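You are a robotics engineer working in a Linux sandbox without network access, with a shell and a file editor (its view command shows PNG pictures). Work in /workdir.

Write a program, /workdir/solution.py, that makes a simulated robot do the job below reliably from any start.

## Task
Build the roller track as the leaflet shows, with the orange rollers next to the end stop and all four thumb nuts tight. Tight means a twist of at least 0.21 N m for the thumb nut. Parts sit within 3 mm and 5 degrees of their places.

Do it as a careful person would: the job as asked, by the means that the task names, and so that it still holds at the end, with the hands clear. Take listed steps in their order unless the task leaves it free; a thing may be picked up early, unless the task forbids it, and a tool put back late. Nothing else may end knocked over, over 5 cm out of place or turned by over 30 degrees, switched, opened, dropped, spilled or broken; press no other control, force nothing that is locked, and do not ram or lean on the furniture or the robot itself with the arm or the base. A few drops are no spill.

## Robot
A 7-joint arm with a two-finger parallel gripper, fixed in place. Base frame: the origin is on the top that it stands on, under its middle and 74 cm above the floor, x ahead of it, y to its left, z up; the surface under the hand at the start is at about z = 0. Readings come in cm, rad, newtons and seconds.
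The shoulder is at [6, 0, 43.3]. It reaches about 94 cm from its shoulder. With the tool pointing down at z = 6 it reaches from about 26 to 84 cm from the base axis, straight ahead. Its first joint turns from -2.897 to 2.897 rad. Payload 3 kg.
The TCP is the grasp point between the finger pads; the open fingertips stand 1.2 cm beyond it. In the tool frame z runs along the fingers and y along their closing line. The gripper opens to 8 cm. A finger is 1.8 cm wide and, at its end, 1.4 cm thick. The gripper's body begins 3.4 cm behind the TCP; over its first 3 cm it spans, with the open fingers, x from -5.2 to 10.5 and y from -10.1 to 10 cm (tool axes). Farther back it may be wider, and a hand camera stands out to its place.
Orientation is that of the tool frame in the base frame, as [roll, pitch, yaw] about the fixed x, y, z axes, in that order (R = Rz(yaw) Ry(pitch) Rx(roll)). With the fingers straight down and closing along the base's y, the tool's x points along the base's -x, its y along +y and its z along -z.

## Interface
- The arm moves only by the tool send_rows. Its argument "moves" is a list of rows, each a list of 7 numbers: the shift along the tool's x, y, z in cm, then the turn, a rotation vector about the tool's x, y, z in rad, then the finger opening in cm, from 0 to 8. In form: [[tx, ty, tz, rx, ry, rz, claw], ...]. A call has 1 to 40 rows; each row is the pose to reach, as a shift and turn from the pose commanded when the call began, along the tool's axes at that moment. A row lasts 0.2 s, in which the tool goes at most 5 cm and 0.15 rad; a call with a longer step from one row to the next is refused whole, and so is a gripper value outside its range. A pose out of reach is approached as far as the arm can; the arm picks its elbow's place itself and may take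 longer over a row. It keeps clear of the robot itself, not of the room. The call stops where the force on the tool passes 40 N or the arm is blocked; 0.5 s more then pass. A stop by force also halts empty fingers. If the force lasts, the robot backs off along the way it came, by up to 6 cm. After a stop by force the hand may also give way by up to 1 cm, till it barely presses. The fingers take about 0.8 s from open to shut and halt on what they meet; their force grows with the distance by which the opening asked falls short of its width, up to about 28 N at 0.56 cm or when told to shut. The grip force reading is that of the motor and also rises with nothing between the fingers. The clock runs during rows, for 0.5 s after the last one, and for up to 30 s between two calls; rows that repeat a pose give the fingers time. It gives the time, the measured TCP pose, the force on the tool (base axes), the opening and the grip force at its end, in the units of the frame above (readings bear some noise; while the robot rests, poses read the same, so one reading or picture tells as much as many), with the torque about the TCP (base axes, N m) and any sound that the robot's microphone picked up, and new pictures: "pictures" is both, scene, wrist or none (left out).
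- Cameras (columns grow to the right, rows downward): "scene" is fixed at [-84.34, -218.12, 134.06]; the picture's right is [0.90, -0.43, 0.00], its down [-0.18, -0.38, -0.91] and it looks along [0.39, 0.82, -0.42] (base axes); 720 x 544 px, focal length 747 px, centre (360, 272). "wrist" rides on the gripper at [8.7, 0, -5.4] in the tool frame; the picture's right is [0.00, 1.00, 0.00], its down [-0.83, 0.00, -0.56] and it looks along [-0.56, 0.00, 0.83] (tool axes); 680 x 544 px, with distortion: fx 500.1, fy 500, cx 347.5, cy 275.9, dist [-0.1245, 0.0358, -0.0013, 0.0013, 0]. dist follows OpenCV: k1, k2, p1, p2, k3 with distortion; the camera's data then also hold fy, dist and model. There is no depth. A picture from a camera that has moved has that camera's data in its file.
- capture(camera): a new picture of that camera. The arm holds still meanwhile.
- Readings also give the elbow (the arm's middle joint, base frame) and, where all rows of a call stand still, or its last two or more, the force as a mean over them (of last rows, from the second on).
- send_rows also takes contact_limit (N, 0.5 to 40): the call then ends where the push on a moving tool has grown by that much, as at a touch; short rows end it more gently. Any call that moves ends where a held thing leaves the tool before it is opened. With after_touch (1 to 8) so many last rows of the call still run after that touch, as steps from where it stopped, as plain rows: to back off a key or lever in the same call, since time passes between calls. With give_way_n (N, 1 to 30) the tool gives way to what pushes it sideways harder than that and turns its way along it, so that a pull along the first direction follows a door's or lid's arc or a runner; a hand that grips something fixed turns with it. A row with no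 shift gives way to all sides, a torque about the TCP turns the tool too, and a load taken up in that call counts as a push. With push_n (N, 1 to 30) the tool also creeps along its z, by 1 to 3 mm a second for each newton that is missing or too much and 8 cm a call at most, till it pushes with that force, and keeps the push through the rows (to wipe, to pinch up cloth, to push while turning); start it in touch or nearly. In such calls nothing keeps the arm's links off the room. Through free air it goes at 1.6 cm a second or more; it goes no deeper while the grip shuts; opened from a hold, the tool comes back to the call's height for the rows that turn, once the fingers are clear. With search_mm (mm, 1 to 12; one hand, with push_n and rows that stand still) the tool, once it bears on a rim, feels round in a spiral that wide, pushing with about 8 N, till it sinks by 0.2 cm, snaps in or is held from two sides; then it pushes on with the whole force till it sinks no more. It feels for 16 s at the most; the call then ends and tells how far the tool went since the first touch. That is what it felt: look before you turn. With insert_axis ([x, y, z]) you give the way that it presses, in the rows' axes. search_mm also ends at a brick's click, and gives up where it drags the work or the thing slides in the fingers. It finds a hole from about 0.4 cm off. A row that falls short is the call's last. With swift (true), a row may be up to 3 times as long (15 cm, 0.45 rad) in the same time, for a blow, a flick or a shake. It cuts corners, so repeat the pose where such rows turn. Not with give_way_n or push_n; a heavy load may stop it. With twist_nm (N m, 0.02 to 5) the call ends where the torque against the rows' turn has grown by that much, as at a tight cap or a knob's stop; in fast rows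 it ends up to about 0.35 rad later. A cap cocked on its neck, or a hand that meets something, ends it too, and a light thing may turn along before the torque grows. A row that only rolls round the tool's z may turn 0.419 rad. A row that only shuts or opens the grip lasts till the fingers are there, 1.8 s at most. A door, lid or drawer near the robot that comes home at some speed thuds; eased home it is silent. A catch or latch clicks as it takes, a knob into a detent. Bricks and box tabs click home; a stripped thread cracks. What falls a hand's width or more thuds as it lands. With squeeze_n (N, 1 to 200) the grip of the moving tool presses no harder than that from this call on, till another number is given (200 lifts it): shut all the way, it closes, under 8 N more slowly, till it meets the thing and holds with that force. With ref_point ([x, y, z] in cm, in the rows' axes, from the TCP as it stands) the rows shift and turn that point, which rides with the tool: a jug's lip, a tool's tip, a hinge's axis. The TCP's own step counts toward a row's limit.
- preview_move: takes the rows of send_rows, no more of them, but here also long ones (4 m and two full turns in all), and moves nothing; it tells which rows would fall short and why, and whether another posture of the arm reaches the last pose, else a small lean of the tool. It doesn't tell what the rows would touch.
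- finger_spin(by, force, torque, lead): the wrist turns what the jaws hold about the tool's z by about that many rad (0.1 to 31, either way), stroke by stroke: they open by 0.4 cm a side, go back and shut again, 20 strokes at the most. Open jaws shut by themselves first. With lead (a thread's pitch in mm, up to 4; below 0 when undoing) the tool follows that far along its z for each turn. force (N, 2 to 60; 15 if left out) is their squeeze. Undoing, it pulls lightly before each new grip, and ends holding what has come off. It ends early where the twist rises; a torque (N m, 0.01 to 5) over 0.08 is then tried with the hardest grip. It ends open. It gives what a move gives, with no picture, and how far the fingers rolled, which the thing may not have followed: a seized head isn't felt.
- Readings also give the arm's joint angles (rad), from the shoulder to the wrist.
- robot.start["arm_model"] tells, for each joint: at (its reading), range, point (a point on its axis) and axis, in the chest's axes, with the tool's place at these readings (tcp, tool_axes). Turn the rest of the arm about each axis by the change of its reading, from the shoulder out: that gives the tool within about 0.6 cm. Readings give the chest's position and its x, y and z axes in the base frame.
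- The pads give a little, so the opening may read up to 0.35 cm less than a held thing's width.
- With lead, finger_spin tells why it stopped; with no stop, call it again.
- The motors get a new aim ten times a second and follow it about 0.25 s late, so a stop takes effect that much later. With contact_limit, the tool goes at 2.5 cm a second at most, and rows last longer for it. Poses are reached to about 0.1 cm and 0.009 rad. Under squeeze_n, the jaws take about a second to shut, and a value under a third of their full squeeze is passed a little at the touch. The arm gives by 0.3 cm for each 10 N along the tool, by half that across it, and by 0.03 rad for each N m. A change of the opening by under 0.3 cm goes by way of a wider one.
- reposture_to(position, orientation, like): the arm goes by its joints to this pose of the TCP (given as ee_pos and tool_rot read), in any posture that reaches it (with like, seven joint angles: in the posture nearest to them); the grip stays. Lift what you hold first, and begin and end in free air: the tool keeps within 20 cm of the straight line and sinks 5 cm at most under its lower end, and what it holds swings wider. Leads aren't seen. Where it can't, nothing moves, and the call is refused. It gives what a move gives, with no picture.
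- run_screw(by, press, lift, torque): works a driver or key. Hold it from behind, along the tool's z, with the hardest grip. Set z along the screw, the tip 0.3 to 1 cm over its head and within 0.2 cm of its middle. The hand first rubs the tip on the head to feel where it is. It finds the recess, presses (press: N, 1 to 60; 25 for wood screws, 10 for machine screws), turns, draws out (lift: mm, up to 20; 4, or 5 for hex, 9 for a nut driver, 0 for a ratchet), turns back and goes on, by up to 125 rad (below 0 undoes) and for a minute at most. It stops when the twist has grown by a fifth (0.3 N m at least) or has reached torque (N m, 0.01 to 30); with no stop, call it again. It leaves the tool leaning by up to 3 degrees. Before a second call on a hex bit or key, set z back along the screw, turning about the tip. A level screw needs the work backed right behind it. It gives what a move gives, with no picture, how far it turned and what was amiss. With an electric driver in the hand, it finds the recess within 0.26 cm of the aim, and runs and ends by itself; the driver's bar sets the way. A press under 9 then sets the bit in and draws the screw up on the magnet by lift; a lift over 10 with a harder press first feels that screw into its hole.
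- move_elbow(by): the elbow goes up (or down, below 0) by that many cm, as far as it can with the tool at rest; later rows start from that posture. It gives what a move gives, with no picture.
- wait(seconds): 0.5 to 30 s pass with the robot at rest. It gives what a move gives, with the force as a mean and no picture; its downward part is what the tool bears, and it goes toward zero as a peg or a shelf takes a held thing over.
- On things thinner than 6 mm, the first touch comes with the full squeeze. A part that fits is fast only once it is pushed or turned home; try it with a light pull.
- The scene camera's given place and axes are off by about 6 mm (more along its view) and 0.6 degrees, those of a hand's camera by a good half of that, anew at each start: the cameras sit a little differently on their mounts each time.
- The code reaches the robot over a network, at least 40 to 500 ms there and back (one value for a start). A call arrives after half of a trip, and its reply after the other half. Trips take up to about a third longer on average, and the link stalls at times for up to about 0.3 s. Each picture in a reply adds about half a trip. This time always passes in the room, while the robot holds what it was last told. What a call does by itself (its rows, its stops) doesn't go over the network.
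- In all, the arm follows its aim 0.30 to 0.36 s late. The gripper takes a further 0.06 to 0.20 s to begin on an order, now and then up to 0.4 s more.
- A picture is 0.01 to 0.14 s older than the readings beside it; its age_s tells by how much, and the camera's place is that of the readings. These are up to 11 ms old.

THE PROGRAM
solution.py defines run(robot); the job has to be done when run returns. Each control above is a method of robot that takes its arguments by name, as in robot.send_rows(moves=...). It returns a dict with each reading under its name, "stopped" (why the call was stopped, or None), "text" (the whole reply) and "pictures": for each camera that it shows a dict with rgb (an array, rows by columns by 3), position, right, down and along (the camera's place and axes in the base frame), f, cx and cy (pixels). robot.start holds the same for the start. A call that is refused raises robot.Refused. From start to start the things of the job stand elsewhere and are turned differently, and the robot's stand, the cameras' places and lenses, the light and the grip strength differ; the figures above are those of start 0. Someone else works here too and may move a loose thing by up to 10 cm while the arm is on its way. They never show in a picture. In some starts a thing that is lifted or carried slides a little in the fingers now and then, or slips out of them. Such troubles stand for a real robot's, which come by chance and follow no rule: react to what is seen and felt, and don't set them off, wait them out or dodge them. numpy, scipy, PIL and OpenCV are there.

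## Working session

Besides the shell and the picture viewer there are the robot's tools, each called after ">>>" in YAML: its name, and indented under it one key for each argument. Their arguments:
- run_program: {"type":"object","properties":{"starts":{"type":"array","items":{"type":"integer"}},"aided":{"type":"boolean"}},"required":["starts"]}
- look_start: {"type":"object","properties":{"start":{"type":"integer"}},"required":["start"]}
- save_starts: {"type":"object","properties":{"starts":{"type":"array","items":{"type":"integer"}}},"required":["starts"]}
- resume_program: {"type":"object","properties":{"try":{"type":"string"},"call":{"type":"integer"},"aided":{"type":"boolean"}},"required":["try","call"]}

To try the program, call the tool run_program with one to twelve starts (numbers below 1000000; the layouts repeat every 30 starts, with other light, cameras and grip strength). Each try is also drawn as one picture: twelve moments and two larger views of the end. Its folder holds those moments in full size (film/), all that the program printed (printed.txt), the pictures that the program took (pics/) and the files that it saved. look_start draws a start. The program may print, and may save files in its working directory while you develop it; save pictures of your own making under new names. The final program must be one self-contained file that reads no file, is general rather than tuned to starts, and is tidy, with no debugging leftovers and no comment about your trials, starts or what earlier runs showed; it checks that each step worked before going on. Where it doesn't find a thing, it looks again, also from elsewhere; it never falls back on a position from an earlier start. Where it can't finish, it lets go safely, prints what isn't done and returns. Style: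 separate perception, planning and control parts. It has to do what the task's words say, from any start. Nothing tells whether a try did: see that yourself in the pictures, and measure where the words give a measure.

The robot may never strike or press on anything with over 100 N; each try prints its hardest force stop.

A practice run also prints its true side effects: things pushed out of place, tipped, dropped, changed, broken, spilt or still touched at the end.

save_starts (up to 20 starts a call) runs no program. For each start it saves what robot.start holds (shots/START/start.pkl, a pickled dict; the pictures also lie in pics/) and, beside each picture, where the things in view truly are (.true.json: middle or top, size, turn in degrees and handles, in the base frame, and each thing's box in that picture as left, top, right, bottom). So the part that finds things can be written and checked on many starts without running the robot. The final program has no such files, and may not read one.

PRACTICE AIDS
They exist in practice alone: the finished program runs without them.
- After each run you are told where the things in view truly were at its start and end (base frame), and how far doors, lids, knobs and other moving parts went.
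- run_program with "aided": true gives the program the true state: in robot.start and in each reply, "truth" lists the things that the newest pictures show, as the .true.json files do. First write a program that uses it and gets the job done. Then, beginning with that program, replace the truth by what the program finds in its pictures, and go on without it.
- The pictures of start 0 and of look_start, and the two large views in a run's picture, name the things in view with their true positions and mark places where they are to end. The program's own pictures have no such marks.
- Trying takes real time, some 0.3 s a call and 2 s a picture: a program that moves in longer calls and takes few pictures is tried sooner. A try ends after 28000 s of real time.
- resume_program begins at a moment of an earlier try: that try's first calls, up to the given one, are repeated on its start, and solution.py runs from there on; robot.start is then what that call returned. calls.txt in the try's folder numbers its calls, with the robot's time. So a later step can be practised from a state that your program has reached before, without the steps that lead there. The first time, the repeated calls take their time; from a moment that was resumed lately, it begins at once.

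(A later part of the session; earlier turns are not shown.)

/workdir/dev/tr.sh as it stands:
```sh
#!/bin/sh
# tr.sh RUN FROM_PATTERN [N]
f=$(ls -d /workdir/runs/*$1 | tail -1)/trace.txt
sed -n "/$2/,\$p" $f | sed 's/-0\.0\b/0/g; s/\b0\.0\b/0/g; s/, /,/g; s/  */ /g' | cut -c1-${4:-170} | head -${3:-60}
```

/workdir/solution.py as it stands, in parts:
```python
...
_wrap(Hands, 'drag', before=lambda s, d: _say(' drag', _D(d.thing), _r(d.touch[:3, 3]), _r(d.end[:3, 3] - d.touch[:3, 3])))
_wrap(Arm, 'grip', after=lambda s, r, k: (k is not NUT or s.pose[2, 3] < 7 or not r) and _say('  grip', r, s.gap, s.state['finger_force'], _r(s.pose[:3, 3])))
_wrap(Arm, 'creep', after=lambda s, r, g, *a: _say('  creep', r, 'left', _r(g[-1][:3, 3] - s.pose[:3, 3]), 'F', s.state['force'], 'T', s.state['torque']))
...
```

>>> run_program:
  starts: [2,6,9,11,12,13,20,28]
  aided: true

```text
start 2: the program ran to its end; ended at 692 s after 310 calls; force stops 0; side effects: none; picture: runs/022_start2/film.png
truly, at the start (base frame, cm): steel roller middle [40.5, 69.7, 2.4], turned -90.0 degrees; steel roller middle [40.5, 60.9, 2.4], turned -90.0 degrees; steel roller middle [40.5, 56.3, 2.4], turned -90.0 degrees; steel roller middle [40.5, 52.1, 2.4], turned -90.0 degrees; steel roller middle [40.5, -4.3, 2.4], turned -90.0 degrees; steel roller middle [40.5, -13.1, 2.4], turned -90.0 degrees; steel roller middle [40.5, -17.5, 2.4], turned -90.0 degrees; brake roller middle [40.5, 65.1, 2.4], turned -90.0 degrees; brake roller middle [40.5, -8.9, 2.4], turned -90.0 degrees; red end stop middle [25.5, -9.6, 4.4], turned 0.0 degrees; yellow guide bar middle [19.7, 19.7, 0.9], turned -86.0 degrees; yellow guide bar middle [27.7, 21.8, 0.9], turned -92.0 degrees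; thumb nut middle [29.7, 75.3, 0.8], turned 91.0 degrees; thumb nut middle [15.8, 55.8, 0.8], turned 95.0 degrees; thumb nut middle [20.6, 54.2, 0.8], turned -5.0 degrees; thumb nut middle [20.6, 47.0, 0.8], turned -34.0 degrees
truly, at the end (base frame, cm): steel roller middle [39.9, 38.3, 4.2], turned -90.0 degrees; steel roller middle [40.0, 24.4, 4.2], turned -90.0 degrees; steel roller middle [40.0, 15.3, 4.2], turned -90.0 degrees; steel roller middle [39.9, 19.9, 4.2], turned -90.0 degrees; steel roller middle [39.9, 42.9, 4.2], turned -90.0 degrees; steel roller middle [40.0, 29.1, 4.2], turned -90.0 degrees; steel roller middle [40.0, 33.6, 4.2], turned -90.0 degrees; brake roller middle [40.0, 10.6, 4.2], turned -90.0 degrees; brake roller middle [40.0, 6.0, 4.2], turned -90.0 degrees; red end stop middle [29.9, -6.3, 3.8], turned 0.0 degrees; yellow guide bar middle [19.7, 19.7, 0.9], turned -86.0 degrees; yellow guide bar middle [27.7, 21.8, 0.9], turned -92.0 degrees; thumb nut middle [29.7, 75.3, 0.8], turned 91.0 degrees; thumb nut middle [15.8, 55.8, 0.8], turned 95.0 degrees; thumb nut middle [20.6, 54.2, 0.8], turned -5.0 degrees; thumb nut middle [20.6, 47.0, 0.8], turned -34.0 degrees
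Trouble with the orange roller in notch 8: the orange roller slipped out of the fingers.
Trouble with the end stop in its slot: the arm does not reach a pose.
Trouble with the end stop in its slot: the hand cannot get at a end stop.
Trouble with the end stop in its slot: the hand cannot get at a end stop.
Trouble with the end stop in its slot: the hand cannot get at a end stop.
Trouble with the end stop in its slot: the hand cannot get at a end stop.
Trouble with the end stop in its slot: the hand cannot get at a end stop.
Trouble with the end stop in its slot: the hand cannot get at a end stop.
Trouble with the end stop in its slot: the hand cannot get at a end stop.
Trouble with the end stop in its slot: the hand cannot get at a end stop.
Trouble with the end stop in its slot: the hand cannot get at a end stop.
Trouble with the end stop in its slot: the hand cannot get at a end stop.
Trouble with the end stop in its slot: the hand cannot get at a end stop.
Stopped, as the end stop in its slot could not be fitted. Not done: end stop in its slot, guide bar on the far rail, guide bar on the near rail, thumb nut on the left far stud, thumb nut on the right far stud, thumb nut on the left near stud, thumb nut on the right near stud.
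built 9, t 692, real 695, cpu 70

start 6: the program ran to its end; ended at 721 s after 415 calls; force stops 0; side effects: track nut is still touched; picture: runs/022_start6/film.png
truly, at the start (base frame, cm): steel roller middle [40.5, 49.7, 2.4], turned -90.0 degrees; steel roller middle [40.5, 40.9, 2.4], turned -90.0 degrees; steel roller middle [40.5, 36.4, 2.4], turned -90.0 degrees; steel roller middle [40.5, 32.1, 2.4], turned -90.0 degrees; steel roller middle [40.5, -24.3, 2.4], turned -90.0 degrees; steel roller middle [40.5, -33.1, 2.4], turned -90.0 degrees; steel roller middle [40.5, -37.5, 2.4], turned -90.0 degrees; brake roller middle [40.5, 45.2, 2.4], turned -90.0 degrees; brake roller middle [40.5, -28.8, 2.4], turned -90.0 degrees; red end stop middle [25.5, -29.6, 4.4], turned 0.0 degrees; yellow guide bar middle [16.9, 1.4, 0.9], turned -96.0 degrees; yellow guide bar middle [24.2, 2.1, 0.9], turned -92.0 degrees; thumb nut middle [21.3, 51.9, 0.8], turned 80.0 degrees; thumb nut middle [23.0, 30.9, 0.8], turned 95.0 degrees; thumb nut middle [28.0, 27.0, 0.8], turned -55.0 degrees
truly, at the end (base frame, cm): steel roller middle [40.0, 18.3, 4.2], turned -90.0 degrees; steel roller middle [39.9, -0.1, 4.2], turned -90.0 degrees; steel roller middle [39.9, 9.1, 4.2], turned -90.0 degrees; steel roller middle [40.0, 4.4, 4.2], turned -90.0 degrees; steel roller middle [39.9, 22.9, 4.2], turned -90.0 degrees; steel roller middle [40.1, -4.7, 4.2], turned -90.0 degrees; steel roller middle [40.1, 13.6, 4.2], turned -90.0 degrees; brake roller middle [40.0, -9.4, 4.2], turned -90.0 degrees; brake roller middle [39.9, -14.0, 4.2], turned -90.0 degrees; red end stop middle [40.0, -17.3, 5.8], turned -90.0 degrees; yellow guide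 bar middle [48.8, 4.4, 5.9], turned -90.0 degrees; yellow guide bar middle [31.4, 4.5, 5.9], turned -90.0 degrees; thumb nut middle [21.3, 51.9, 0.8], turned 80.0 degrees; thumb nut middle [48.7, 20.5, 8.2], turned -47.0 degrees; thumb nut middle [28.0, 27.0, 0.8], turned -55.0 degrees; track leaflet middle [63.9, -1.7, 13.3], turned -90.0 degrees
 ~^^^^^^^^^^^^^^^
  File "solution.py", line 1940, in tighten_nut
    stroke = self._regrip_nut(seat, nut)
  File "solution.py", line 1925, in _regrip_nut
    if not arm.grip(NUT, 28.0):
           ~~~~~~~~^^^^^^^^^^^
  File "solution.py", line 2126, in g
    if after: after(self, r, *a, **k)
              ~~~~~^^^^^^^^^^^^^^^^^^
TypeError: <lambda>() takes 3 positional arguments but 4 were given

built 12, t 721, real 847, cpu 92

start 9: the program ran to its end; ended at 929 s after 494 calls; force stops 0; side effects: track nut is still touched; picture: runs/022_start9/film.png
truly, at the start (base frame, cm): steel roller middle [40.5, 44.7, 2.4], turned -90.0 degrees; steel roller middle [40.5, 35.9, 2.4], turned -90.0 degrees; steel roller middle [40.5, 31.4, 2.4], turned -90.0 degrees; steel roller middle [40.5, 27.1, 2.4], turned -90.0 degrees; steel roller middle [40.5, -29.3, 2.4], turned -90.0 degrees; steel roller middle [40.5, -38.1, 2.4], turned -90.0 degrees; steel roller middle [40.5, -42.5, 2.4], turned -90.0 degrees; brake roller middle [40.5, 40.2, 2.4], turned -90.0 degrees; brake roller middle [40.5, -33.8, 2.4], turned -90.0 degrees; red end stop middle [25.5, -34.6, 4.4], turned 0.0 degrees; yellow guide bar middle [18.7, 2.0, 0.9], turned -99.0 degrees; yellow guide bar middle [26.2, -4.3, 0.9], turned -91.0 degrees; thumb nut middle [45.8, 10.7, 0.8], turned -76.0 degrees; track leaflet middle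 [60.1, 1.2, 13.3], turned -89.0 degrees
truly, at the end (base frame, cm): steel roller middle [40.0, 13.3, 4.2], turned -90.0 degrees; steel roller middle [39.9, 4.0, 4.2], turned -90.0 degrees; steel roller middle [40.0, -0.6, 4.2], turned -90.0 degrees; steel roller middle [40.0, -5.2, 4.2], turned -90.0 degrees; steel roller middle [40.0, 17.8, 4.2], turned -90.0 degrees; steel roller middle [40.0, -9.7, 4.2], turned -90.0 degrees; steel roller middle [40.0, 8.7, 4.2], turned -90.0 degrees; brake roller middle [40.1, -14.3, 4.2], turned -90.0 degrees; brake roller middle [40.0, -19.0, 4.2], turned -90.0 degrees; red end stop middle [40.0, -22.2, 5.8], turned -90.0 degrees; yellow guide bar middle [48.8, -0.6, 5.9], turned -90.0 degrees; yellow guide bar middle [31.3, -0.6, 5.9], turned -90.0 degrees; thumb nut middle [48.7, 15.5, 8.2], turned -100.0 degrees; thumb nut middle [27.8, 25.4, 0.8], turned 112.0 degrees; thumb nut middle [25.9, 31.4, 0.8], turned -75.0 degrees; track leaflet middle [63.8, 1.1, 13.3], turned -90.0 degrees
Trouble with the orange roller in notch 8: the orange roller slipped out of the fingers.
Trouble with the thumb nut on the left far stud: the thumb nut is not where it was.
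 ~^^^^^^^^^^^^^^^
  File "solution.py", line 1940, in tighten_nut
    stroke = self._regrip_nut(seat, nut)
  File "solution.py", line 1925, in _regrip_nut
    if not arm.grip(NUT, 28.0):
           ~~~~~~~~^^^^^^^^^^^
  File "solution.py", line 2126, in g
    if after: after(self, r, *a, **k)
              ~~~~~^^^^^^^^^^^^^^^^^^
TypeError: <lambda>() takes 3 positional arguments but 4 were given

built 12, t 929, real 1006, cpu 113

start 11: the program ran to its end; ended at 2014 s after 879 calls; force stops 2, the hardest at 40 N; side effects: none; picture: runs/022_start11/film.png
truly, at the start (base frame, cm): steel roller middle [40.5, 49.7, 2.4], turned -90.0 degrees; steel roller middle [40.5, 40.9, 2.4], turned -90.0 degrees; steel roller middle [40.5, 36.4, 2.4], turned -90.0 degrees; steel roller middle [40.5, 32.1, 2.4], turned -90.0 degrees; steel roller middle [40.5, -24.3, 2.4], turned -90.0 degrees; steel roller middle [40.5, -33.1, 2.4], turned -90.0 degrees; steel roller middle [40.5, -37.5, 2.4], turned -90.0 degrees; brake roller middle [40.5, 45.2, 2.4], turned -90.0 degrees; brake roller middle [40.5, -28.8, 2.4], turned -90.0 degrees; red end stop middle [25.5, -29.6, 4.4], turned 0.0 degrees; yellow guide bar middle [19.8, 9.7, 0.9], turned -87.0 degrees; yellow guide bar middle [27.0, 3.1, 0.9], turned -84.0 degrees; thumb nut middle [9.0, 30.1, 0.8], turned -98.0 degrees; track leaflet middle [61.6, 4.5, 13.3], turned -89.0 degrees
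truly, at the end (base frame, cm): steel roller middle [39.9, 22.9, 4.2], turned -90.0 degrees; steel roller middle [40.0, -0.2, 4.2], turned -90.0 degrees; steel roller middle [39.9, 9.1, 4.2], turned -90.0 degrees; steel roller middle [40.0, 4.5, 4.2], turned -90.0 degrees; steel roller middle [40.0, 18.2, 4.2], turned -90.0 degrees; steel roller middle [40.0, -4.8, 4.2], turned -90.0 degrees; steel roller middle [39.9, 13.7, 4.2], turned -90.0 degrees; brake roller middle [40.0, -14.0, 4.2], turned -90.0 degrees; brake roller middle [40.0, -9.3, 4.2], turned -90.0 degrees; red end stop middle [40.0, -17.3, 5.8], turned 90.0 degrees; yellow guide bar middle [48.1, 4.4, 7.6], turned -94.0 degrees; yellow guide bar middle [27.0, 11.9, 0.9], turned -84.0 degrees; thumb nut middle [17.5, 48.1, 0.8], turned 63.0 degrees
Trouble with the guide bar on the far rail: the guide bar has tipped in the fingers.
Trouble with the guide bar on the far rail: the hand cannot get at a guide bar.
Trouble with the guide bar on the far rail: the hand cannot get at a guide bar.
Trouble with the guide bar on the far rail: the hand cannot get at a guide bar.
Trouble with the guide bar on the far rail: the hand cannot get at a guide bar.
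Trouble with the guide bar on the far rail: the hand cannot get at a guide bar.
Trouble with the guide bar on the far rail: the hand cannot get at a guide bar.
Trouble with the guide bar on the far rail: the hand cannot get at a guide bar.
Stopped, as the guide bar on the far rail could not be fitted. Not done: guide bar on the far rail, guide bar on the near rail, thumb nut on the left far stud, thumb nut on the right far stud, thumb nut on the left near stud, thumb nut on the right near stud.
built 10, t 2014, real 2446, cpu 914

start 12: the program ran to its end; ended at 599 s after 355 calls; force stops 0; side effects: track nut is still touched; picture: runs/022_start12/film.png
truly, at the start (base frame, cm): steel roller middle [70.8, 13.5, 2.4], turned -135.0 degrees; steel roller middle [64.6, 7.3, 2.4], turned -135.0 degrees; steel roller middle [61.4, 4.1, 2.4], turned -135.0 degrees; steel roller middle [58.4, 1.1, 2.4], turned -135.0 degrees; steel roller middle [18.5, -38.8, 2.4], turned -135.0 degrees; steel roller middle [12.3, -45.0, 2.4], turned -135.0 degrees; steel roller middle [9.2, -48.1, 2.4], turned -135.0 degrees; brake roller middle [67.6, 10.3, 2.4], turned -135.0 degrees; brake roller middle [15.3, -42.0, 2.4], turned -135.0 degrees; red end stop middle [4.2, -31.9, 4.4], turned -45.0 degrees; yellow guide bar middle [17.6, -5.8, 0.9], turned -138.0 degrees; yellow guide bar middle [26.1, -5.8, 0.9], turned -134.0 degrees; thumb nut middle [51.6, 31.9, 0.8], turned -46.0 degrees; thumb nut middle [57.1, 16.9, 0.8], turned 26.0 degrees; thumb nut middle [49.4, 11.8, 0.8], turned 16.0 degrees; thumb nut middle [41.5, 2.3, 0.8], turned 20.0 degrees
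truly, at the end (base frame, cm): steel roller middle [51.5, -5.2, 4.2], turned -135.0 degrees; steel roller middle [38.5, -18.1, 4.2], turned -135.0 degrees; steel roller middle [31.9, -24.5, 4.2], turned -135.0 degrees; steel roller middle [35.2, -21.3, 4.2], turned -135.0 degrees; steel roller middle [48.3, -8.3, 4.2], turned -135.0 degrees; steel roller middle [41.8, -14.9, 4.2], turned -135.0 degrees; steel roller middle [44.9, -11.5, 4.2], turned -135.0 degrees; brake roller middle [28.7, -27.8, 4.2], turned -135.0 degrees; brake roller middle [25.4, -31.1, 4.2], turned -135.0 degrees; red end stop middle [23.1, -33.4, 5.8], turned 45.0 degrees; yellow guide bar middle [32.2, -12.0, 5.9], turned -135.0 degrees; yellow guide bar middle [44.6, -24.3, 5.9], turned -135.0 degrees; thumb nut middle [56.0, -12.9, 8.2], turned 171.0 degrees; thumb nut middle [57.1, 16.9, 0.8], turned 26.0 degrees; thumb nut middle [49.4, 11.8, 0.8], turned 16.0 degrees; thumb nut middle [41.5, 2.3, 0.8], turned 20.0 degrees
 ~^^^^^^^^^^^^^^^
  File "solution.py", line 1940, in tighten_nut
    stroke = self._regrip_nut(seat, nut)
  File "solution.py", line 1925, in _regrip_nut
    if not arm.grip(NUT, 28.0):
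           ~~~~~~~~^^^^^^^^^^^
  File "solution.py", line 2126, in g
    if after: after(self, r, *a, **k)
              ~~~~~^^^^^^^^^^^^^^^^^^
TypeError: <lambda>() takes 3 positional arguments but 4 were given

built 12, t 599, real 706, cpu 64

start 13: the program ran to its end; ended at 675 s after 419 calls; force stops 0; side effects: none; picture: runs/022_start13/film.png
truly, at the start (base frame, cm): steel roller middle [40.5, 59.7, 2.4], turned -90.0 degrees; steel roller middle [40.5, 50.9, 2.4], turned -90.0 degrees; steel roller middle [40.5, 46.3, 2.4], turned -90.0 degrees; steel roller middle [40.5, 42.1, 2.4], turned -90.0 degrees; steel roller middle [40.5, -14.3, 2.4], turned -90.0 degrees; steel roller middle [40.5, -23.1, 2.4], turned -90.0 degrees; steel roller middle [40.5, -27.5, 2.4], turned -90.0 degrees; brake roller middle [40.5, 55.1, 2.4], turned -90.0 degrees; brake roller middle [40.5, -18.9, 2.4], turned -90.0 degrees; red end stop middle [25.5, -19.6, 4.4], turned 0.0 degrees; yellow guide bar middle [26.5, 11.6, 0.9], turned -83.0 degrees; thumb nut middle [27.5, 61.0, 0.8], turned 139.0 degrees; thumb nut middle [35.2, 34.3, 0.8], turned -91.0 degrees; thumb nut middle [25.3, 38.9, 0.8], turned -179.0 degrees; track leaflet middle [60.9, 16.7, 13.3], turned -92.0 degrees
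truly, at the end (base frame, cm): steel roller middle [40.0, 32.8, 4.2], turned -90.0 degrees; steel roller middle [40.0, 14.5, 4.2], turned -90.0 degrees; steel roller middle [40.0, 5.2, 4.2], turned -90.0 degrees; steel roller middle [40.0, 9.9, 4.2], turned -90.0 degrees; steel roller middle [40.0, 28.3, 4.2], turned -90.0 degrees; steel roller middle [40.0, 19.1, 4.2], turned 90.0 degrees; steel roller middle [39.9, 23.7, 4.2], turned -90.0 degrees; brake roller middle [40.0, 0.6, 4.2], turned -90.0 degrees; brake roller middle [40.0, -4.0, 4.2], turned -90.0 degrees; red end stop middle [30.0, -18.1, 2.3], turned -180.0 degrees; yellow guide bar middle [17.6, 18.6, 0.9], turned -93.0 degrees; yellow guide bar middle [26.5, 11.6, 0.9], turned -83.0 degrees; thumb nut middle [27.5, 61.0, 0.8], turned 139.0 degrees; thumb nut middle [17.7, 43.5, 0.8], turned 74.0 degrees; thumb nut middle [25.9, 46.3, 0.8], turned -91.0 degrees; thumb nut middle [25.3, 38.9, 0.8], turned -179.0 degrees
Trouble with the steel roller in notch 4: the steel roller slipped out of the fingers.
Trouble with the steel roller in notch 4: the steel roller slipped out of the fingers.
Trouble with the steel roller in notch 4: the steel roller slipped out of the fingers.
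Trouble with the end stop in its slot: the arm does not reach a pose.
Trouble with the end stop in its slot: the arm does not reach a pose.
Trouble with the end stop in its slot: the hand cannot get at a end stop.
Trouble with the end stop in its slot: the hand cannot get at a end stop.
Trouble with the end stop in its slot: the hand cannot get at a end stop.
Trouble with the end stop in its slot: the hand cannot get at a end stop.
Trouble with the end stop in its slot: the hand cannot get at a end stop.
Trouble with the end stop in its slot: the hand cannot get at a end stop.
Trouble with the end stop in its slot: the hand cannot get at a end stop.
Trouble with the end stop in its slot: the hand cannot get at a end stop.
Trouble with the end stop in its slot: the hand cannot get at a end stop.
Trouble with the end stop in its slot: the hand cannot get at a end stop.
Stopped, as the end stop in its slot could not be fitted. Not done: end stop in its slot, guide bar on the far rail, guide bar on the near rail, thumb nut on the left far stud, thumb nut on the right far stud, thumb nut on the left near stud, thumb nut on the right near stud.
built 9, t 675, real 790, cpu 102

start 20: the program ran to its end; ended at 882 s after 449 calls; force stops 0; side effects: track nut is still touched; picture: runs/022_start20/film.png
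truly, at the start (base frame, cm): steel roller middle [40.5, 44.7, 2.4], turned -90.0 degrees; steel roller middle [40.5, 35.9, 2.4], turned -90.0 degrees; steel roller middle [40.5, 31.4, 2.4], turned -90.0 degrees; steel roller middle [40.5, 27.1, 2.4], turned -90.0 degrees; steel roller middle [40.5, -29.3, 2.4], turned -90.0 degrees; steel roller middle [40.5, -38.1, 2.4], turned -90.0 degrees; steel roller middle [40.5, -42.5, 2.4], turned -90.0 degrees; brake roller middle [40.5, 40.2, 2.4], turned -90.0 degrees; brake roller middle [40.5, -33.8, 2.4], turned -90.0 degrees; red end stop middle [25.5, -34.6, 4.4], turned 0.0 degrees; yellow guide bar middle [20.3, 0.5, 0.9], turned -86.0 degrees; yellow guide bar middle [26.4, -4.7, 0.9], turned -87.0 degrees; thumb nut middle [26.3, 36.8, 0.8], turned 68.0 degrees; thumb nut middle [45.0, 9.7, 0.8], turned 115.0 degrees
truly, at the end (base frame, cm): steel roller middle [40.0, 17.9, 4.2], turned -90.0 degrees; steel roller middle [40.0, 4.1, 4.2], turned -90.0 degrees; steel roller middle [40.1, -5.1, 4.2], turned -90.0 degrees; steel roller middle [40.1, -0.5, 4.2], turned -90.0 degrees; steel roller middle [40.0, 13.3, 4.2], turned -90.0 degrees; steel roller middle [39.9, -9.7, 4.2], turned -90.0 degrees; steel roller middle [40.0, 8.6, 4.2], turned -90.0 degrees; brake roller middle [39.9, -14.3, 4.2], turned -90.0 degrees; red end stop middle [39.9, -22.2, 5.8], turned 90.0 degrees; yellow guide bar middle [48.7, -0.5, 5.9], turned -90.0 degrees; yellow guide bar middle [31.3, -0.6, 5.9], turned -90.0 degrees; thumb nut middle [48.7, 15.5, 8.2], turned -31.0 degrees; thumb nut middle [26.3, 36.8, 0.8], turned 68.0 degrees; track leaflet middle [63.9, -6.4, 13.3], turned -90.0 degrees
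Trouble with the steel roller in notch 7: the steel roller slipped out of the fingers.
 ~^^^^^^^^^^^^^^^
  File "solution.py", line 1940, in tighten_nut
    stroke = self._regrip_nut(seat, nut)
  File "solution.py", line 1925, in _regrip_nut
    if not arm.grip(NUT, 28.0):
           ~~~~~~~~^^^^^^^^^^^
  File "solution.py", line 2126, in g
    if after: after(self, r, *a, **k)
              ~~~~~^^^^^^^^^^^^^^^^^^
TypeError: <lambda>() takes 3 positional arguments but 4 were given

built 12, t 882, real 954, cpu 95

start 28: the program ran to its end; ended at 915 s after 500 calls; force stops 2, the hardest at 40 N; side effects: track nut is still touched; picture: runs/022_start28/film.png
truly, at the start (base frame, cm): steel roller middle [40.5, 44.7, 2.4], turned -90.0 degrees; steel roller middle [40.5, 35.9, 2.4], turned -90.0 degrees; steel roller middle [40.5, 31.3, 2.4], turned -90.0 degrees; steel roller middle [40.5, 27.1, 2.4], turned -90.0 degrees; steel roller middle [40.5, -29.3, 2.4], turned -90.0 degrees; steel roller middle [40.5, -38.1, 2.4], turned -90.0 degrees; steel roller middle [40.5, -42.5, 2.4], turned -90.0 degrees; brake roller middle [40.5, 40.1, 2.4], turned -90.0 degrees; brake roller middle [40.5, -33.9, 2.4], turned -90.0 degrees; red end stop middle [25.5, -34.6, 4.4], turned 0.0 degrees; yellow guide bar middle [17.2, -1.5, 0.9], turned -100.0 degrees; yellow guide bar middle [28.4, 6.1, 0.9], turned -88.0 degrees; thumb nut middle [23.7, 36.5, 0.8], turned 101.0 degrees; thumb nut middle [44.7, 21.4, 0.8], turned -160.0 degrees; track leaflet middle [61.4, 8.1, 13.3], turned -88.0 degrees
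truly, at the end (base frame, cm): steel roller middle [40.0, 13.2, 4.2], turned -90.0 degrees; steel roller middle [39.9, 4.1, 4.2], turned -90.0 degrees; steel roller middle [39.9, -0.5, 4.2], turned -90.0 degrees; steel roller middle [39.9, -5.1, 4.2], turned -90.0 degrees; steel roller middle [40.1, 17.9, 4.2], turned -90.0 degrees; steel roller middle [39.9, -9.7, 4.2], turned -90.0 degrees; steel roller middle [39.9, 8.7, 4.2], turned -90.0 degrees; brake roller middle [39.9, -19.0, 4.2], turned -90.0 degrees; brake roller middle [39.9, -14.3, 4.2], turned -90.0 degrees; red end stop middle [39.9, -22.3, 5.8], turned 90.0 degrees; yellow guide bar middle [48.8, -0.6, 5.9], turned -90.0 degrees; yellow guide bar middle [31.4, -0.6, 5.9], turned -90.0 degrees; thumb nut middle [23.7, 36.5, 0.8], turned 101.0 degrees; thumb nut middle [48.7, 15.5, 8.2], turned -106.0 degrees; thumb nut middle [26.0, 43.4, 0.8], turned -158.0 degrees; track leaflet middle [63.9, 8.1, 13.3], turned -90.0 degrees
Trouble with the orange roller in notch 8: the orange roller slipped out of the fingers.
 ~^^^^^^^^^^^^^^^
  File "solution.py", line 1940, in tighten_nut
    stroke = self._regrip_nut(seat, nut)
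  File "solution.py", line 1925, in _regrip_nut
    if not arm.grip(NUT, 28.0):
           ~~~~~~~~^^^^^^^^^^^
  File "solution.py", line 2126, in g
    if after: after(self, r, *a, **k)
              ~~~~~^^^^^^^^^^^^^^^^^^
TypeError: <lambda>() takes 3 positional arguments but 4 were given

built 12, t 914, real 1017, cpu 116
```

```bash
cd /workdir; sed -i 's/after=lambda s, r, k: (k is not NUT/after=lambda s, r, k, *a: (k is not NUT/' dev/wrap.py; sh dev/tr.sh 022_start2 'ADVANCE end stop' 20 260; echo; sh dev/tr.sh 022_start13 'ADVANCE end stop' 30 260
```

```text
[ 602 c267] ADVANCE end stop in its slot
[ 602 c267] take end sto [-14.5,-33.97,4.32] y-1.57 s0.88 grip [1.5,0,-1.1,0,0,0] 2.6 -> end stop in its slot
[ 602 c267] steer -s-- [0.2,0.4,0,2.8,0.3,0,0] [-0.4,0.3,-0.3,2.8,-2.5,-0.1,0.2]
[ 615 c273] again True p72 d [0.1,0.02,-0.01,0,0] s0.92 err [0,-0.08,0.18]
[ 622 c275] creep False left [0.07,0.07,-0.08] F [0.9,0.7,-1.0] T [0.01,0.03,-0.02]
[ 624 c276] grip True 0.57 37.2 [-14.54,-35.66,5.49]
[ 629 c280] held p73 d [-0.111,-0.018,0.027,-0.008] err [0.02,0.08,0.22]
[ 629 c280] steer --s- [-0.7,0.4,-0.1,2.7,-2.4,0,0] [-0.3,0.4,0.1,2.8,-1.2,0,1.0]
[ 633 c283] REFUSED reposture_to it found no way there; nothing moved [0.02,0.34,-0.57,2.71,-2.27,-0.23,0.2] [-0.42,0.27,0.25,2.83,-1.0,0.08,0.83]
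[ 633 c283] !! swing OutOfReach the arm does not reach a pose
[ 633 c283] steer -ss- [0,0.3,-0.6,2.7,-2.3,-0.2,0.2] [-0.2,0.4,0.1,2.7,-0.8,0.1,-2.5]
[ 633 c284] REFUSED reposture_to it found no way there; nothing moved [0.02,0.34,-0.57,2.71,-2.27,-0.23,0.2] [-0.44,0.28,0.28,2.81,-0.79,0.11,-2.3]
[ 633 c284] !! swing OutOfReach the arm does not reach a pose
[ 633 c284] steer -ss- [0,0.3,-0.6,2.7,-2.3,-0.2,0.2] [-0.2,0.4,0.1,2.7,-0.8,0.1,-2.5]
[ 633 c285] REFUSED reposture_to it found no way there; nothing moved [0.02,0.34,-0.57,2.71,-2.27,-0.23,0.2] [-0.48,0.25,0.25,2.85,-0.85,0.08,-2.06]
[ 633 c285] !! swing OutOfReach the arm does not reach a pose
[ 633 c285] steer -ss- [0,0.3,-0.6,2.7,-2.3,-0.2,0.2] [-0.2,0.4,0.1,2.7,-0.8,0.1,-2.5]
[ 633 c286] REFUSED reposture_to it found no way there; nothing moved [0.02,0.34,-0.57,2.71,-2.27,-0.23,0.2] [-0.48,0.22,0.18,2.9,-0.89,0.05,-1.86]
[ 633 c286] !! swing OutOfReach the arm does not reach a pose
[ 633 c286] steer -ss- [0,0.3,-0.6,2.7,-2.3,-0.2,0.2] [-0.2,0.4,0.1,2.7,-0.8,0.1,-2.5]

[ 566 c353] ADVANCE end stop in its slot
[ 566 c353] take end sto [-14.49,-34.01,4.31] y-1.57 s0.96 grip [1.5,0,-1.1,0,0,0] 2.6 -> end stop in its slot
[ 566 c353] steer -s- [-0.2,0.4,-0.1,2.8,-0.5,0,0.2] [-0.6,0.4,-0.4,2.5,-2.5,-0.3,0]
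[ 574 c358] again True p96 d [0.04,-0.03,-0.01,0,0] s0.97 err [-0.05,-0.01,0.09]
[ 581 c362] creep False left [-0.03,-0.02,0.05] F [-0.6,0.1,0.4] T [-0.04,0,0.02]
[ 582 c363] grip True 0.56 34.1 [-14.48,-35.54,5.36]
[ 586 c367] held p97 d [0.007,-0.026,-0.004,-0.006] err [-0.02,0.03,0.09]
[ 586 c367] steer -ss- [-0.7,0.5,-0.3,2.6,-2.4,-0.2,-0.2] [-0.6,0.4,0.1,2.7,-1.1,0,0.6]
[ 588 c369] REFUSED reposture_to it found no way there; nothing moved [-0.12,0.46,-0.74,2.66,-1.95,-0.33,0.06] [-0.71,0.29,0.26,2.8,-0.94,0.09,0.48]
[ 588 c369] !! swing OutOfReach the arm does not reach a pose
[ 588 c369] steer -ss- [-0.1,0.5,-0.7,2.7,-2.0,-0.3,0.1] [-0.5,0.4,0.1,2.7,-0.8,0.1,-2.7]
[ 588 c370] REFUSED reposture_to it found no way there; nothing moved [-0.12,0.46,-0.74,2.66,-1.95,-0.33,0.06] [-0.95,0.18,0.41,2.89,-0.68,0.11,-2.15]
[ 588 c370] !! swing OutOfReach the arm does not reach a pose
[ 588 c370] steer -ss- [-0.1,0.5,-0.7,2.7,-2.0,-0.3,0.1] [-0.5,0.4,0.1,2.7,-0.8,0.1,-2.7]
[ 588 c371] REFUSED reposture_to it found no way there; nothing moved [-0.12,0.46,-0.74,2.66,-1.95,-0.33,0.06] [-0.98,0.17,0.39,2.91,-0.69,0.1,-1.96]
[ 588 c371] !! swing OutOfReach the arm does not reach a pose
[ 588 c371] steer -ss- [-0.1,0.5,-0.7,2.7,-2.0,-0.3,0.1] [-0.5,0.4,0.1,2.7,-0.8,0.1,-2.7]
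[ 588 c372] REFUSED reposture_to it found no way there; nothing moved [-0.12,0.46,-0.74,2.66,-1.95,-0.33,0.06] [-1.0,0.15,0.35,2.93,-0.7,0.08,-1.77]
[ 588 c372] !! swing OutOfReach the arm does not reach a pose
[ 588 c372] steer -sss- [-0.1,0.5,-0.7,2.7,-2.0,-0.3,0.1] [-0.5,0.4,0.1,2.7,-0.8,0.1,-2.7]
[ 590 c374] REFUSED reposture_to it found no way there; nothing moved [0.2,0.5,-0.93,2.61,-2.03,-0.45,-0.17] [-0.92,0.2,0.43,2.86,-0.67,0.13,-2.35]
[ 590 c374] !! swing OutOfReach the arm does not reach a pose
[ 590 c374] !! no clear way
[ 590 c374] !! bring OutOfReach the arm does not reach a pose
[ 590 c374] PUT BACK
[ 590 c374] steer -s- [0.2,0.5,-0.9,2.6,-2.0,-0.4,-0.2] [-0.8,0.5,-0.2,2.6,-2.4,-0.1,-3.2]
[ 596 c377] held p98 d [-0.02,0.007,-0.093,-0.009] err [0.03,0.03,0.02]
[ 606 c380] creep False left [-0.01,0.05,-0.26] F [-1.0,-2.2,5.7] T [0.2,0.06,-0.02]
[ 606 c380] let go at [-14.47,-34.09,4.25]
[ 610 c382] ADVANCE end stop in its slot
```

```bash
cd /workdir; sh dev/tr.sh 022_start11 'ADVANCE guide' 75 190 | grep -v 'ADVANCE\|search\|leaflet'; grep -B4 -A2 STOP runs/022_start28/trace.txt | cut -c1-220
```

```text
[ 450 c259] creep False left [0.05,0.01,0.01] F [-1.9,0.4,2.9] T [0.17,-0.03,0.08]
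[ 454 c262] drag guide b [-20.25,5.27,0.86] y-1.51 s0.96 [-21.31,23.24,2.96] [0,6.0,0]
[ 454 c262] steer -ss- [-0.1,-0.3,0.2,2.5,0.1,1.2,0.1] [0.8,0.3,0,2.8,-1.3,0,0.5]
[ 466 c268] again True p74 d [0.02,0.05,0.02,0,0] s1.00 err [-0.02,-0.07,0.12]
[ 472 c271] creep True left [0.03,0.01,-0.51] F [-1.2,-0.1,-0.5] T [-0.02,0.02,0]
[ 472 c272] rub True [-21.24,23.47,2.93] F [-0.1,0.6,-1.8]
[ 474 c273] steer -ss- [0.9,0.5,0,2.6,-1.8,0,1.1] [0.5,-0.4,0,2.9,0.3,1.2,0.3]
[ 486 c282] add guide b [-20.18,5.38,0.87] y-1.51 s1.00
[ 486 c282] drag guide b [-20.18,5.38,0.87] y-1.51 s1.00 [-21.23,23.35,2.97] [0,3.0,0]
[ 498 c285] again True p78 d [0.02,-0.01,0.02,0,0] s1.00 err [-0.01,-0.06,0.13]
[ 503 c288] creep True left [0.02,0,-0.51] F [0.2,0.6,-0.8] T [0.01,-0.01,-0.03]
[ 505 c289] rub False [-21.29,26.34,2.87] F [0.2,-3.5,10.1]
[ 516 c297] add guide b [-20.24,8.02,0.86] y-1.52 s1.00
[ 516 c297] take guide b [-20.24,8.02,0.86] y-1.52 s1.00 grip [-13.0,0,-1.25,0,-0.2,-3.13] 4.2 -> guide bar on the far rail
[ 526 c300] again True p82 d [0.02,-0.05,-0.05,0,0] s1.00 err [-0.02,-0.02,0.06]
[ 532 c304] creep False left [0.08,-0.08,-0.05] F [-0.8,-0.7,0] T [0,0,-0.02]
[ 534 c305] grip True 2.19 26.2 [-21.09,21.06,2.11]
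[ 538 c309] held p83 d [-0.011,-0.012,-0.223,0.016] err [-0.07,-0.05,0.17]
[ 545 c313] held p84 d [-0.813,0.044,-3.117,0.219] err [0.5,0.73,-1.96]
[ 545 c313] !! insert Trouble the guide bar has tipped in the fingers
[ 545 c313] PUT BACK
[ 545 c313] !! no clear way
[ 548 c314] creep True left [-0.08,-0.01,-8.8] F [-0.9,0.2,0] T [0.03,0.05,-0.33]
[ 548 c314] let go at [8.73,0.78,5.63]
[ 552 c316] steer -s- [0.9,0.4,-0.5,2.5,0.4,0.4,1.7] [0,-0.2,0,2.7,-2.4,0,-0.8]
[ 560 c320] steer -s- [0,-0.2,0,2.7,-2.4,0,-0.8] [0.6,-0.2,-0.9,2.6,-2.6,-0.1,-0.9]
[ 563 c323] steer -s- [0.6,-0.2,-1.0,2.7,-2.5,0,-1.0] [0.2,-0.2,0,2.7,-1.8,0.1,-1.2]
[ 689 c372] steer -s- [0.6,0.1,0.6,2.6,0.7,0.9,0.7] [1.8,0.3,-0.2,2.2,2.5,0,0.8]
[ 694 c375] steer -s- [1.8,0.3,-0.1,2.2,2.4,0,0.8] [1.3,0.4,0,2.2,1.5,0.2,1.4]
[ 696 c377] drag guide b [-13.02,-1.3,0.88] y-1.47 s0.97 [-13.02,-1.3,2.98] [0,9.0,0]
[ 696 c377] steer -ss-- [1.3,0.4,0,2.2,1.5,0.1,1.4] [-0.1,0.4,0,2.8,-2.5,0,0.7]
[ 740 c383] again True p112 d [0,0.04,0.03,0,0] s1.00 err [0,-0.01,0.17]
[ 746 c387] creep True left [-0.11,-0.09,-0.46] F [0.3,0.3,0.8] T [0.04,-0.02,0]
[ 750 c388] rub True [-12.9,7.63,2.86] F [0.2,-0.4,0.7]
[ 761 c396] add guide b [-12.99,7.51,0.87] y-1.47 s1.00
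[ 801 c404] steer -s- [-0.5,-0.1,1.0,2.2,0.4,1.6,0.4] [0.8,0.3,0,1.7,0.4,1.6,0.7]
[ 870 c436] steer -s- [-0.1,0.4,-0.8,2.3,-0.3,1.0,-0.8] [-1.2,0,0,2.7,-0.7,0.9,-0.6]
[ 873 c437] swing off by [-0.21,0,0.21,0,0,0,0]
[ 883 c443] steer -s- [0.3,0.1,0.9,2.6,0.7,0.8,0.7] [1.8,0.3,-0.2,2.2,2.5,0,0.8]
[ 888 c446] steer -s- [1.8,0.3,-0.2,2.2,2.4,0,0.8] [1.3,0.4,0,2.2,1.5,0.2,1.4]
[ 891 c449] !! _advance Trouble the hand cannot get at a guide bar
[ 891 c449] let go at [-11.89,44.3,13.01]
[ 928 c454] steer -s-- [0.9,0.2,-0.1,2.2,0.5,1.2,0.5] [1.0,0.5,0,1.7,0.5,1.3,0.7]
[1040 c498] steer -s- [-0.1,0.4,-0.8,2.3,-0.2,1.0,-0.8] [-1.2,0,0,2.7,-0.7,0.9,-0.6]
[1044 c501] steer -ss- [-1.0,0,-0.2,2.7,-0.8,0.9,-0.6] [1.2,0.1,0,2.6,0.8,0.9,0.6]
[1049 c504] steer -s- [1.1,0.1,0.2,2.6,0.7,0.9,0.6] [1.8,0.3,-0.2,2.2,2.5,0,0.8]
[1054 c507] steer -s- [1.8,0.3,-0.2,2.2,2.5,0,0.8] [1.3,0.4,0,2.2,1.5,0.2,1.4]
[1058 c510] !! _advance Trouble the hand cannot get at a guide bar
[1058 c510] let go at [-11.83,44.22,13.07]
[1095 c515] steer -s-- [0.9,0.2,-0.1,2.3,0.5,1.2,0.5] [1.0,0.5,0,1.7,0.5,1.3,0.7]
[1207 c559] steer -s- [-0.1,0.4,-0.9,2.3,-0.2,1.0,-0.8] [-1.2,0,0,2.7,-0.7,0.9,-0.6]
[1210 c560] swing off by [-0.21,0,0.21,0,0,0,0]
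[1221 c567] steer -s- [0.3,0.1,1.0,2.6,0.7,0.8,0.7] [1.8,0.3,-0.2,2.2,2.5,0,0.8]
[1224 c569] steer -s- [1.8,0.3,-0.1,2.2,2.5,0,0.8] [1.3,0.4,0,2.2,1.5,0.2,1.4]
[1228 c572] !! _advance Trouble the hand cannot get at a guide bar
[1228 c572] let go at [-11.87,44.32,12.99]
[1265 c577] steer -s-- [0.9,0.2,-0.1,2.2,0.5,1.2,0.5] [1.0,0.5,0,1.7,0.5,1.3,0.7]
[1376 c621] steer -s- [-0.1,0.4,-0.8,2.3,-0.2,1.0,-0.8] [-1.2,0,0,2.7,-0.7,0.9,-0.6]
[1379 c622] swing off by [-0.21,0,0.21,0,0,-0.01,0]
```

```bash
cd /workdir && ls && wc -l src/*.py && ls dev && ls -d runs/* tries/* 2>/dev/null | tail -20
```

```text
dev
pics
runs
shots
solution.py
src
start0
trace.txt
  116 src/00_head.py
  203 src/10_parts.py
  259 src/20_view.py
  192 src/25_find.py
   97 src/28_bench.py
   96 src/30_kin.py
  194 src/35_route.py
  294 src/40_plan.py
  168 src/50_arm.py
  138 src/55_scout.py
  319 src/60_job.py
 2076 total
cam.py
data.py
ed.py
exp_kin.py
heldset.py
kin.py
layouts.pkl
layouts.py
lib0.py
lib1.py
lib2.py
meas.py
mk.sh
mont.py
plantest.py
replay.py
survey_run.py
tr.sh
wrap.py
runs/018_start13
runs/018_start20
runs/018_start4
runs/018_start9
runs/019_start20
runs/020_start20
runs/021_start1
runs/021_start12
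runs/021_start13
runs/021_start20
runs/021_start4
runs/021_start9
runs/022_start11
runs/022_start12
runs/022_start13
runs/022_start2
runs/022_start20
runs/022_start28
runs/022_start6
runs/022_start9
```

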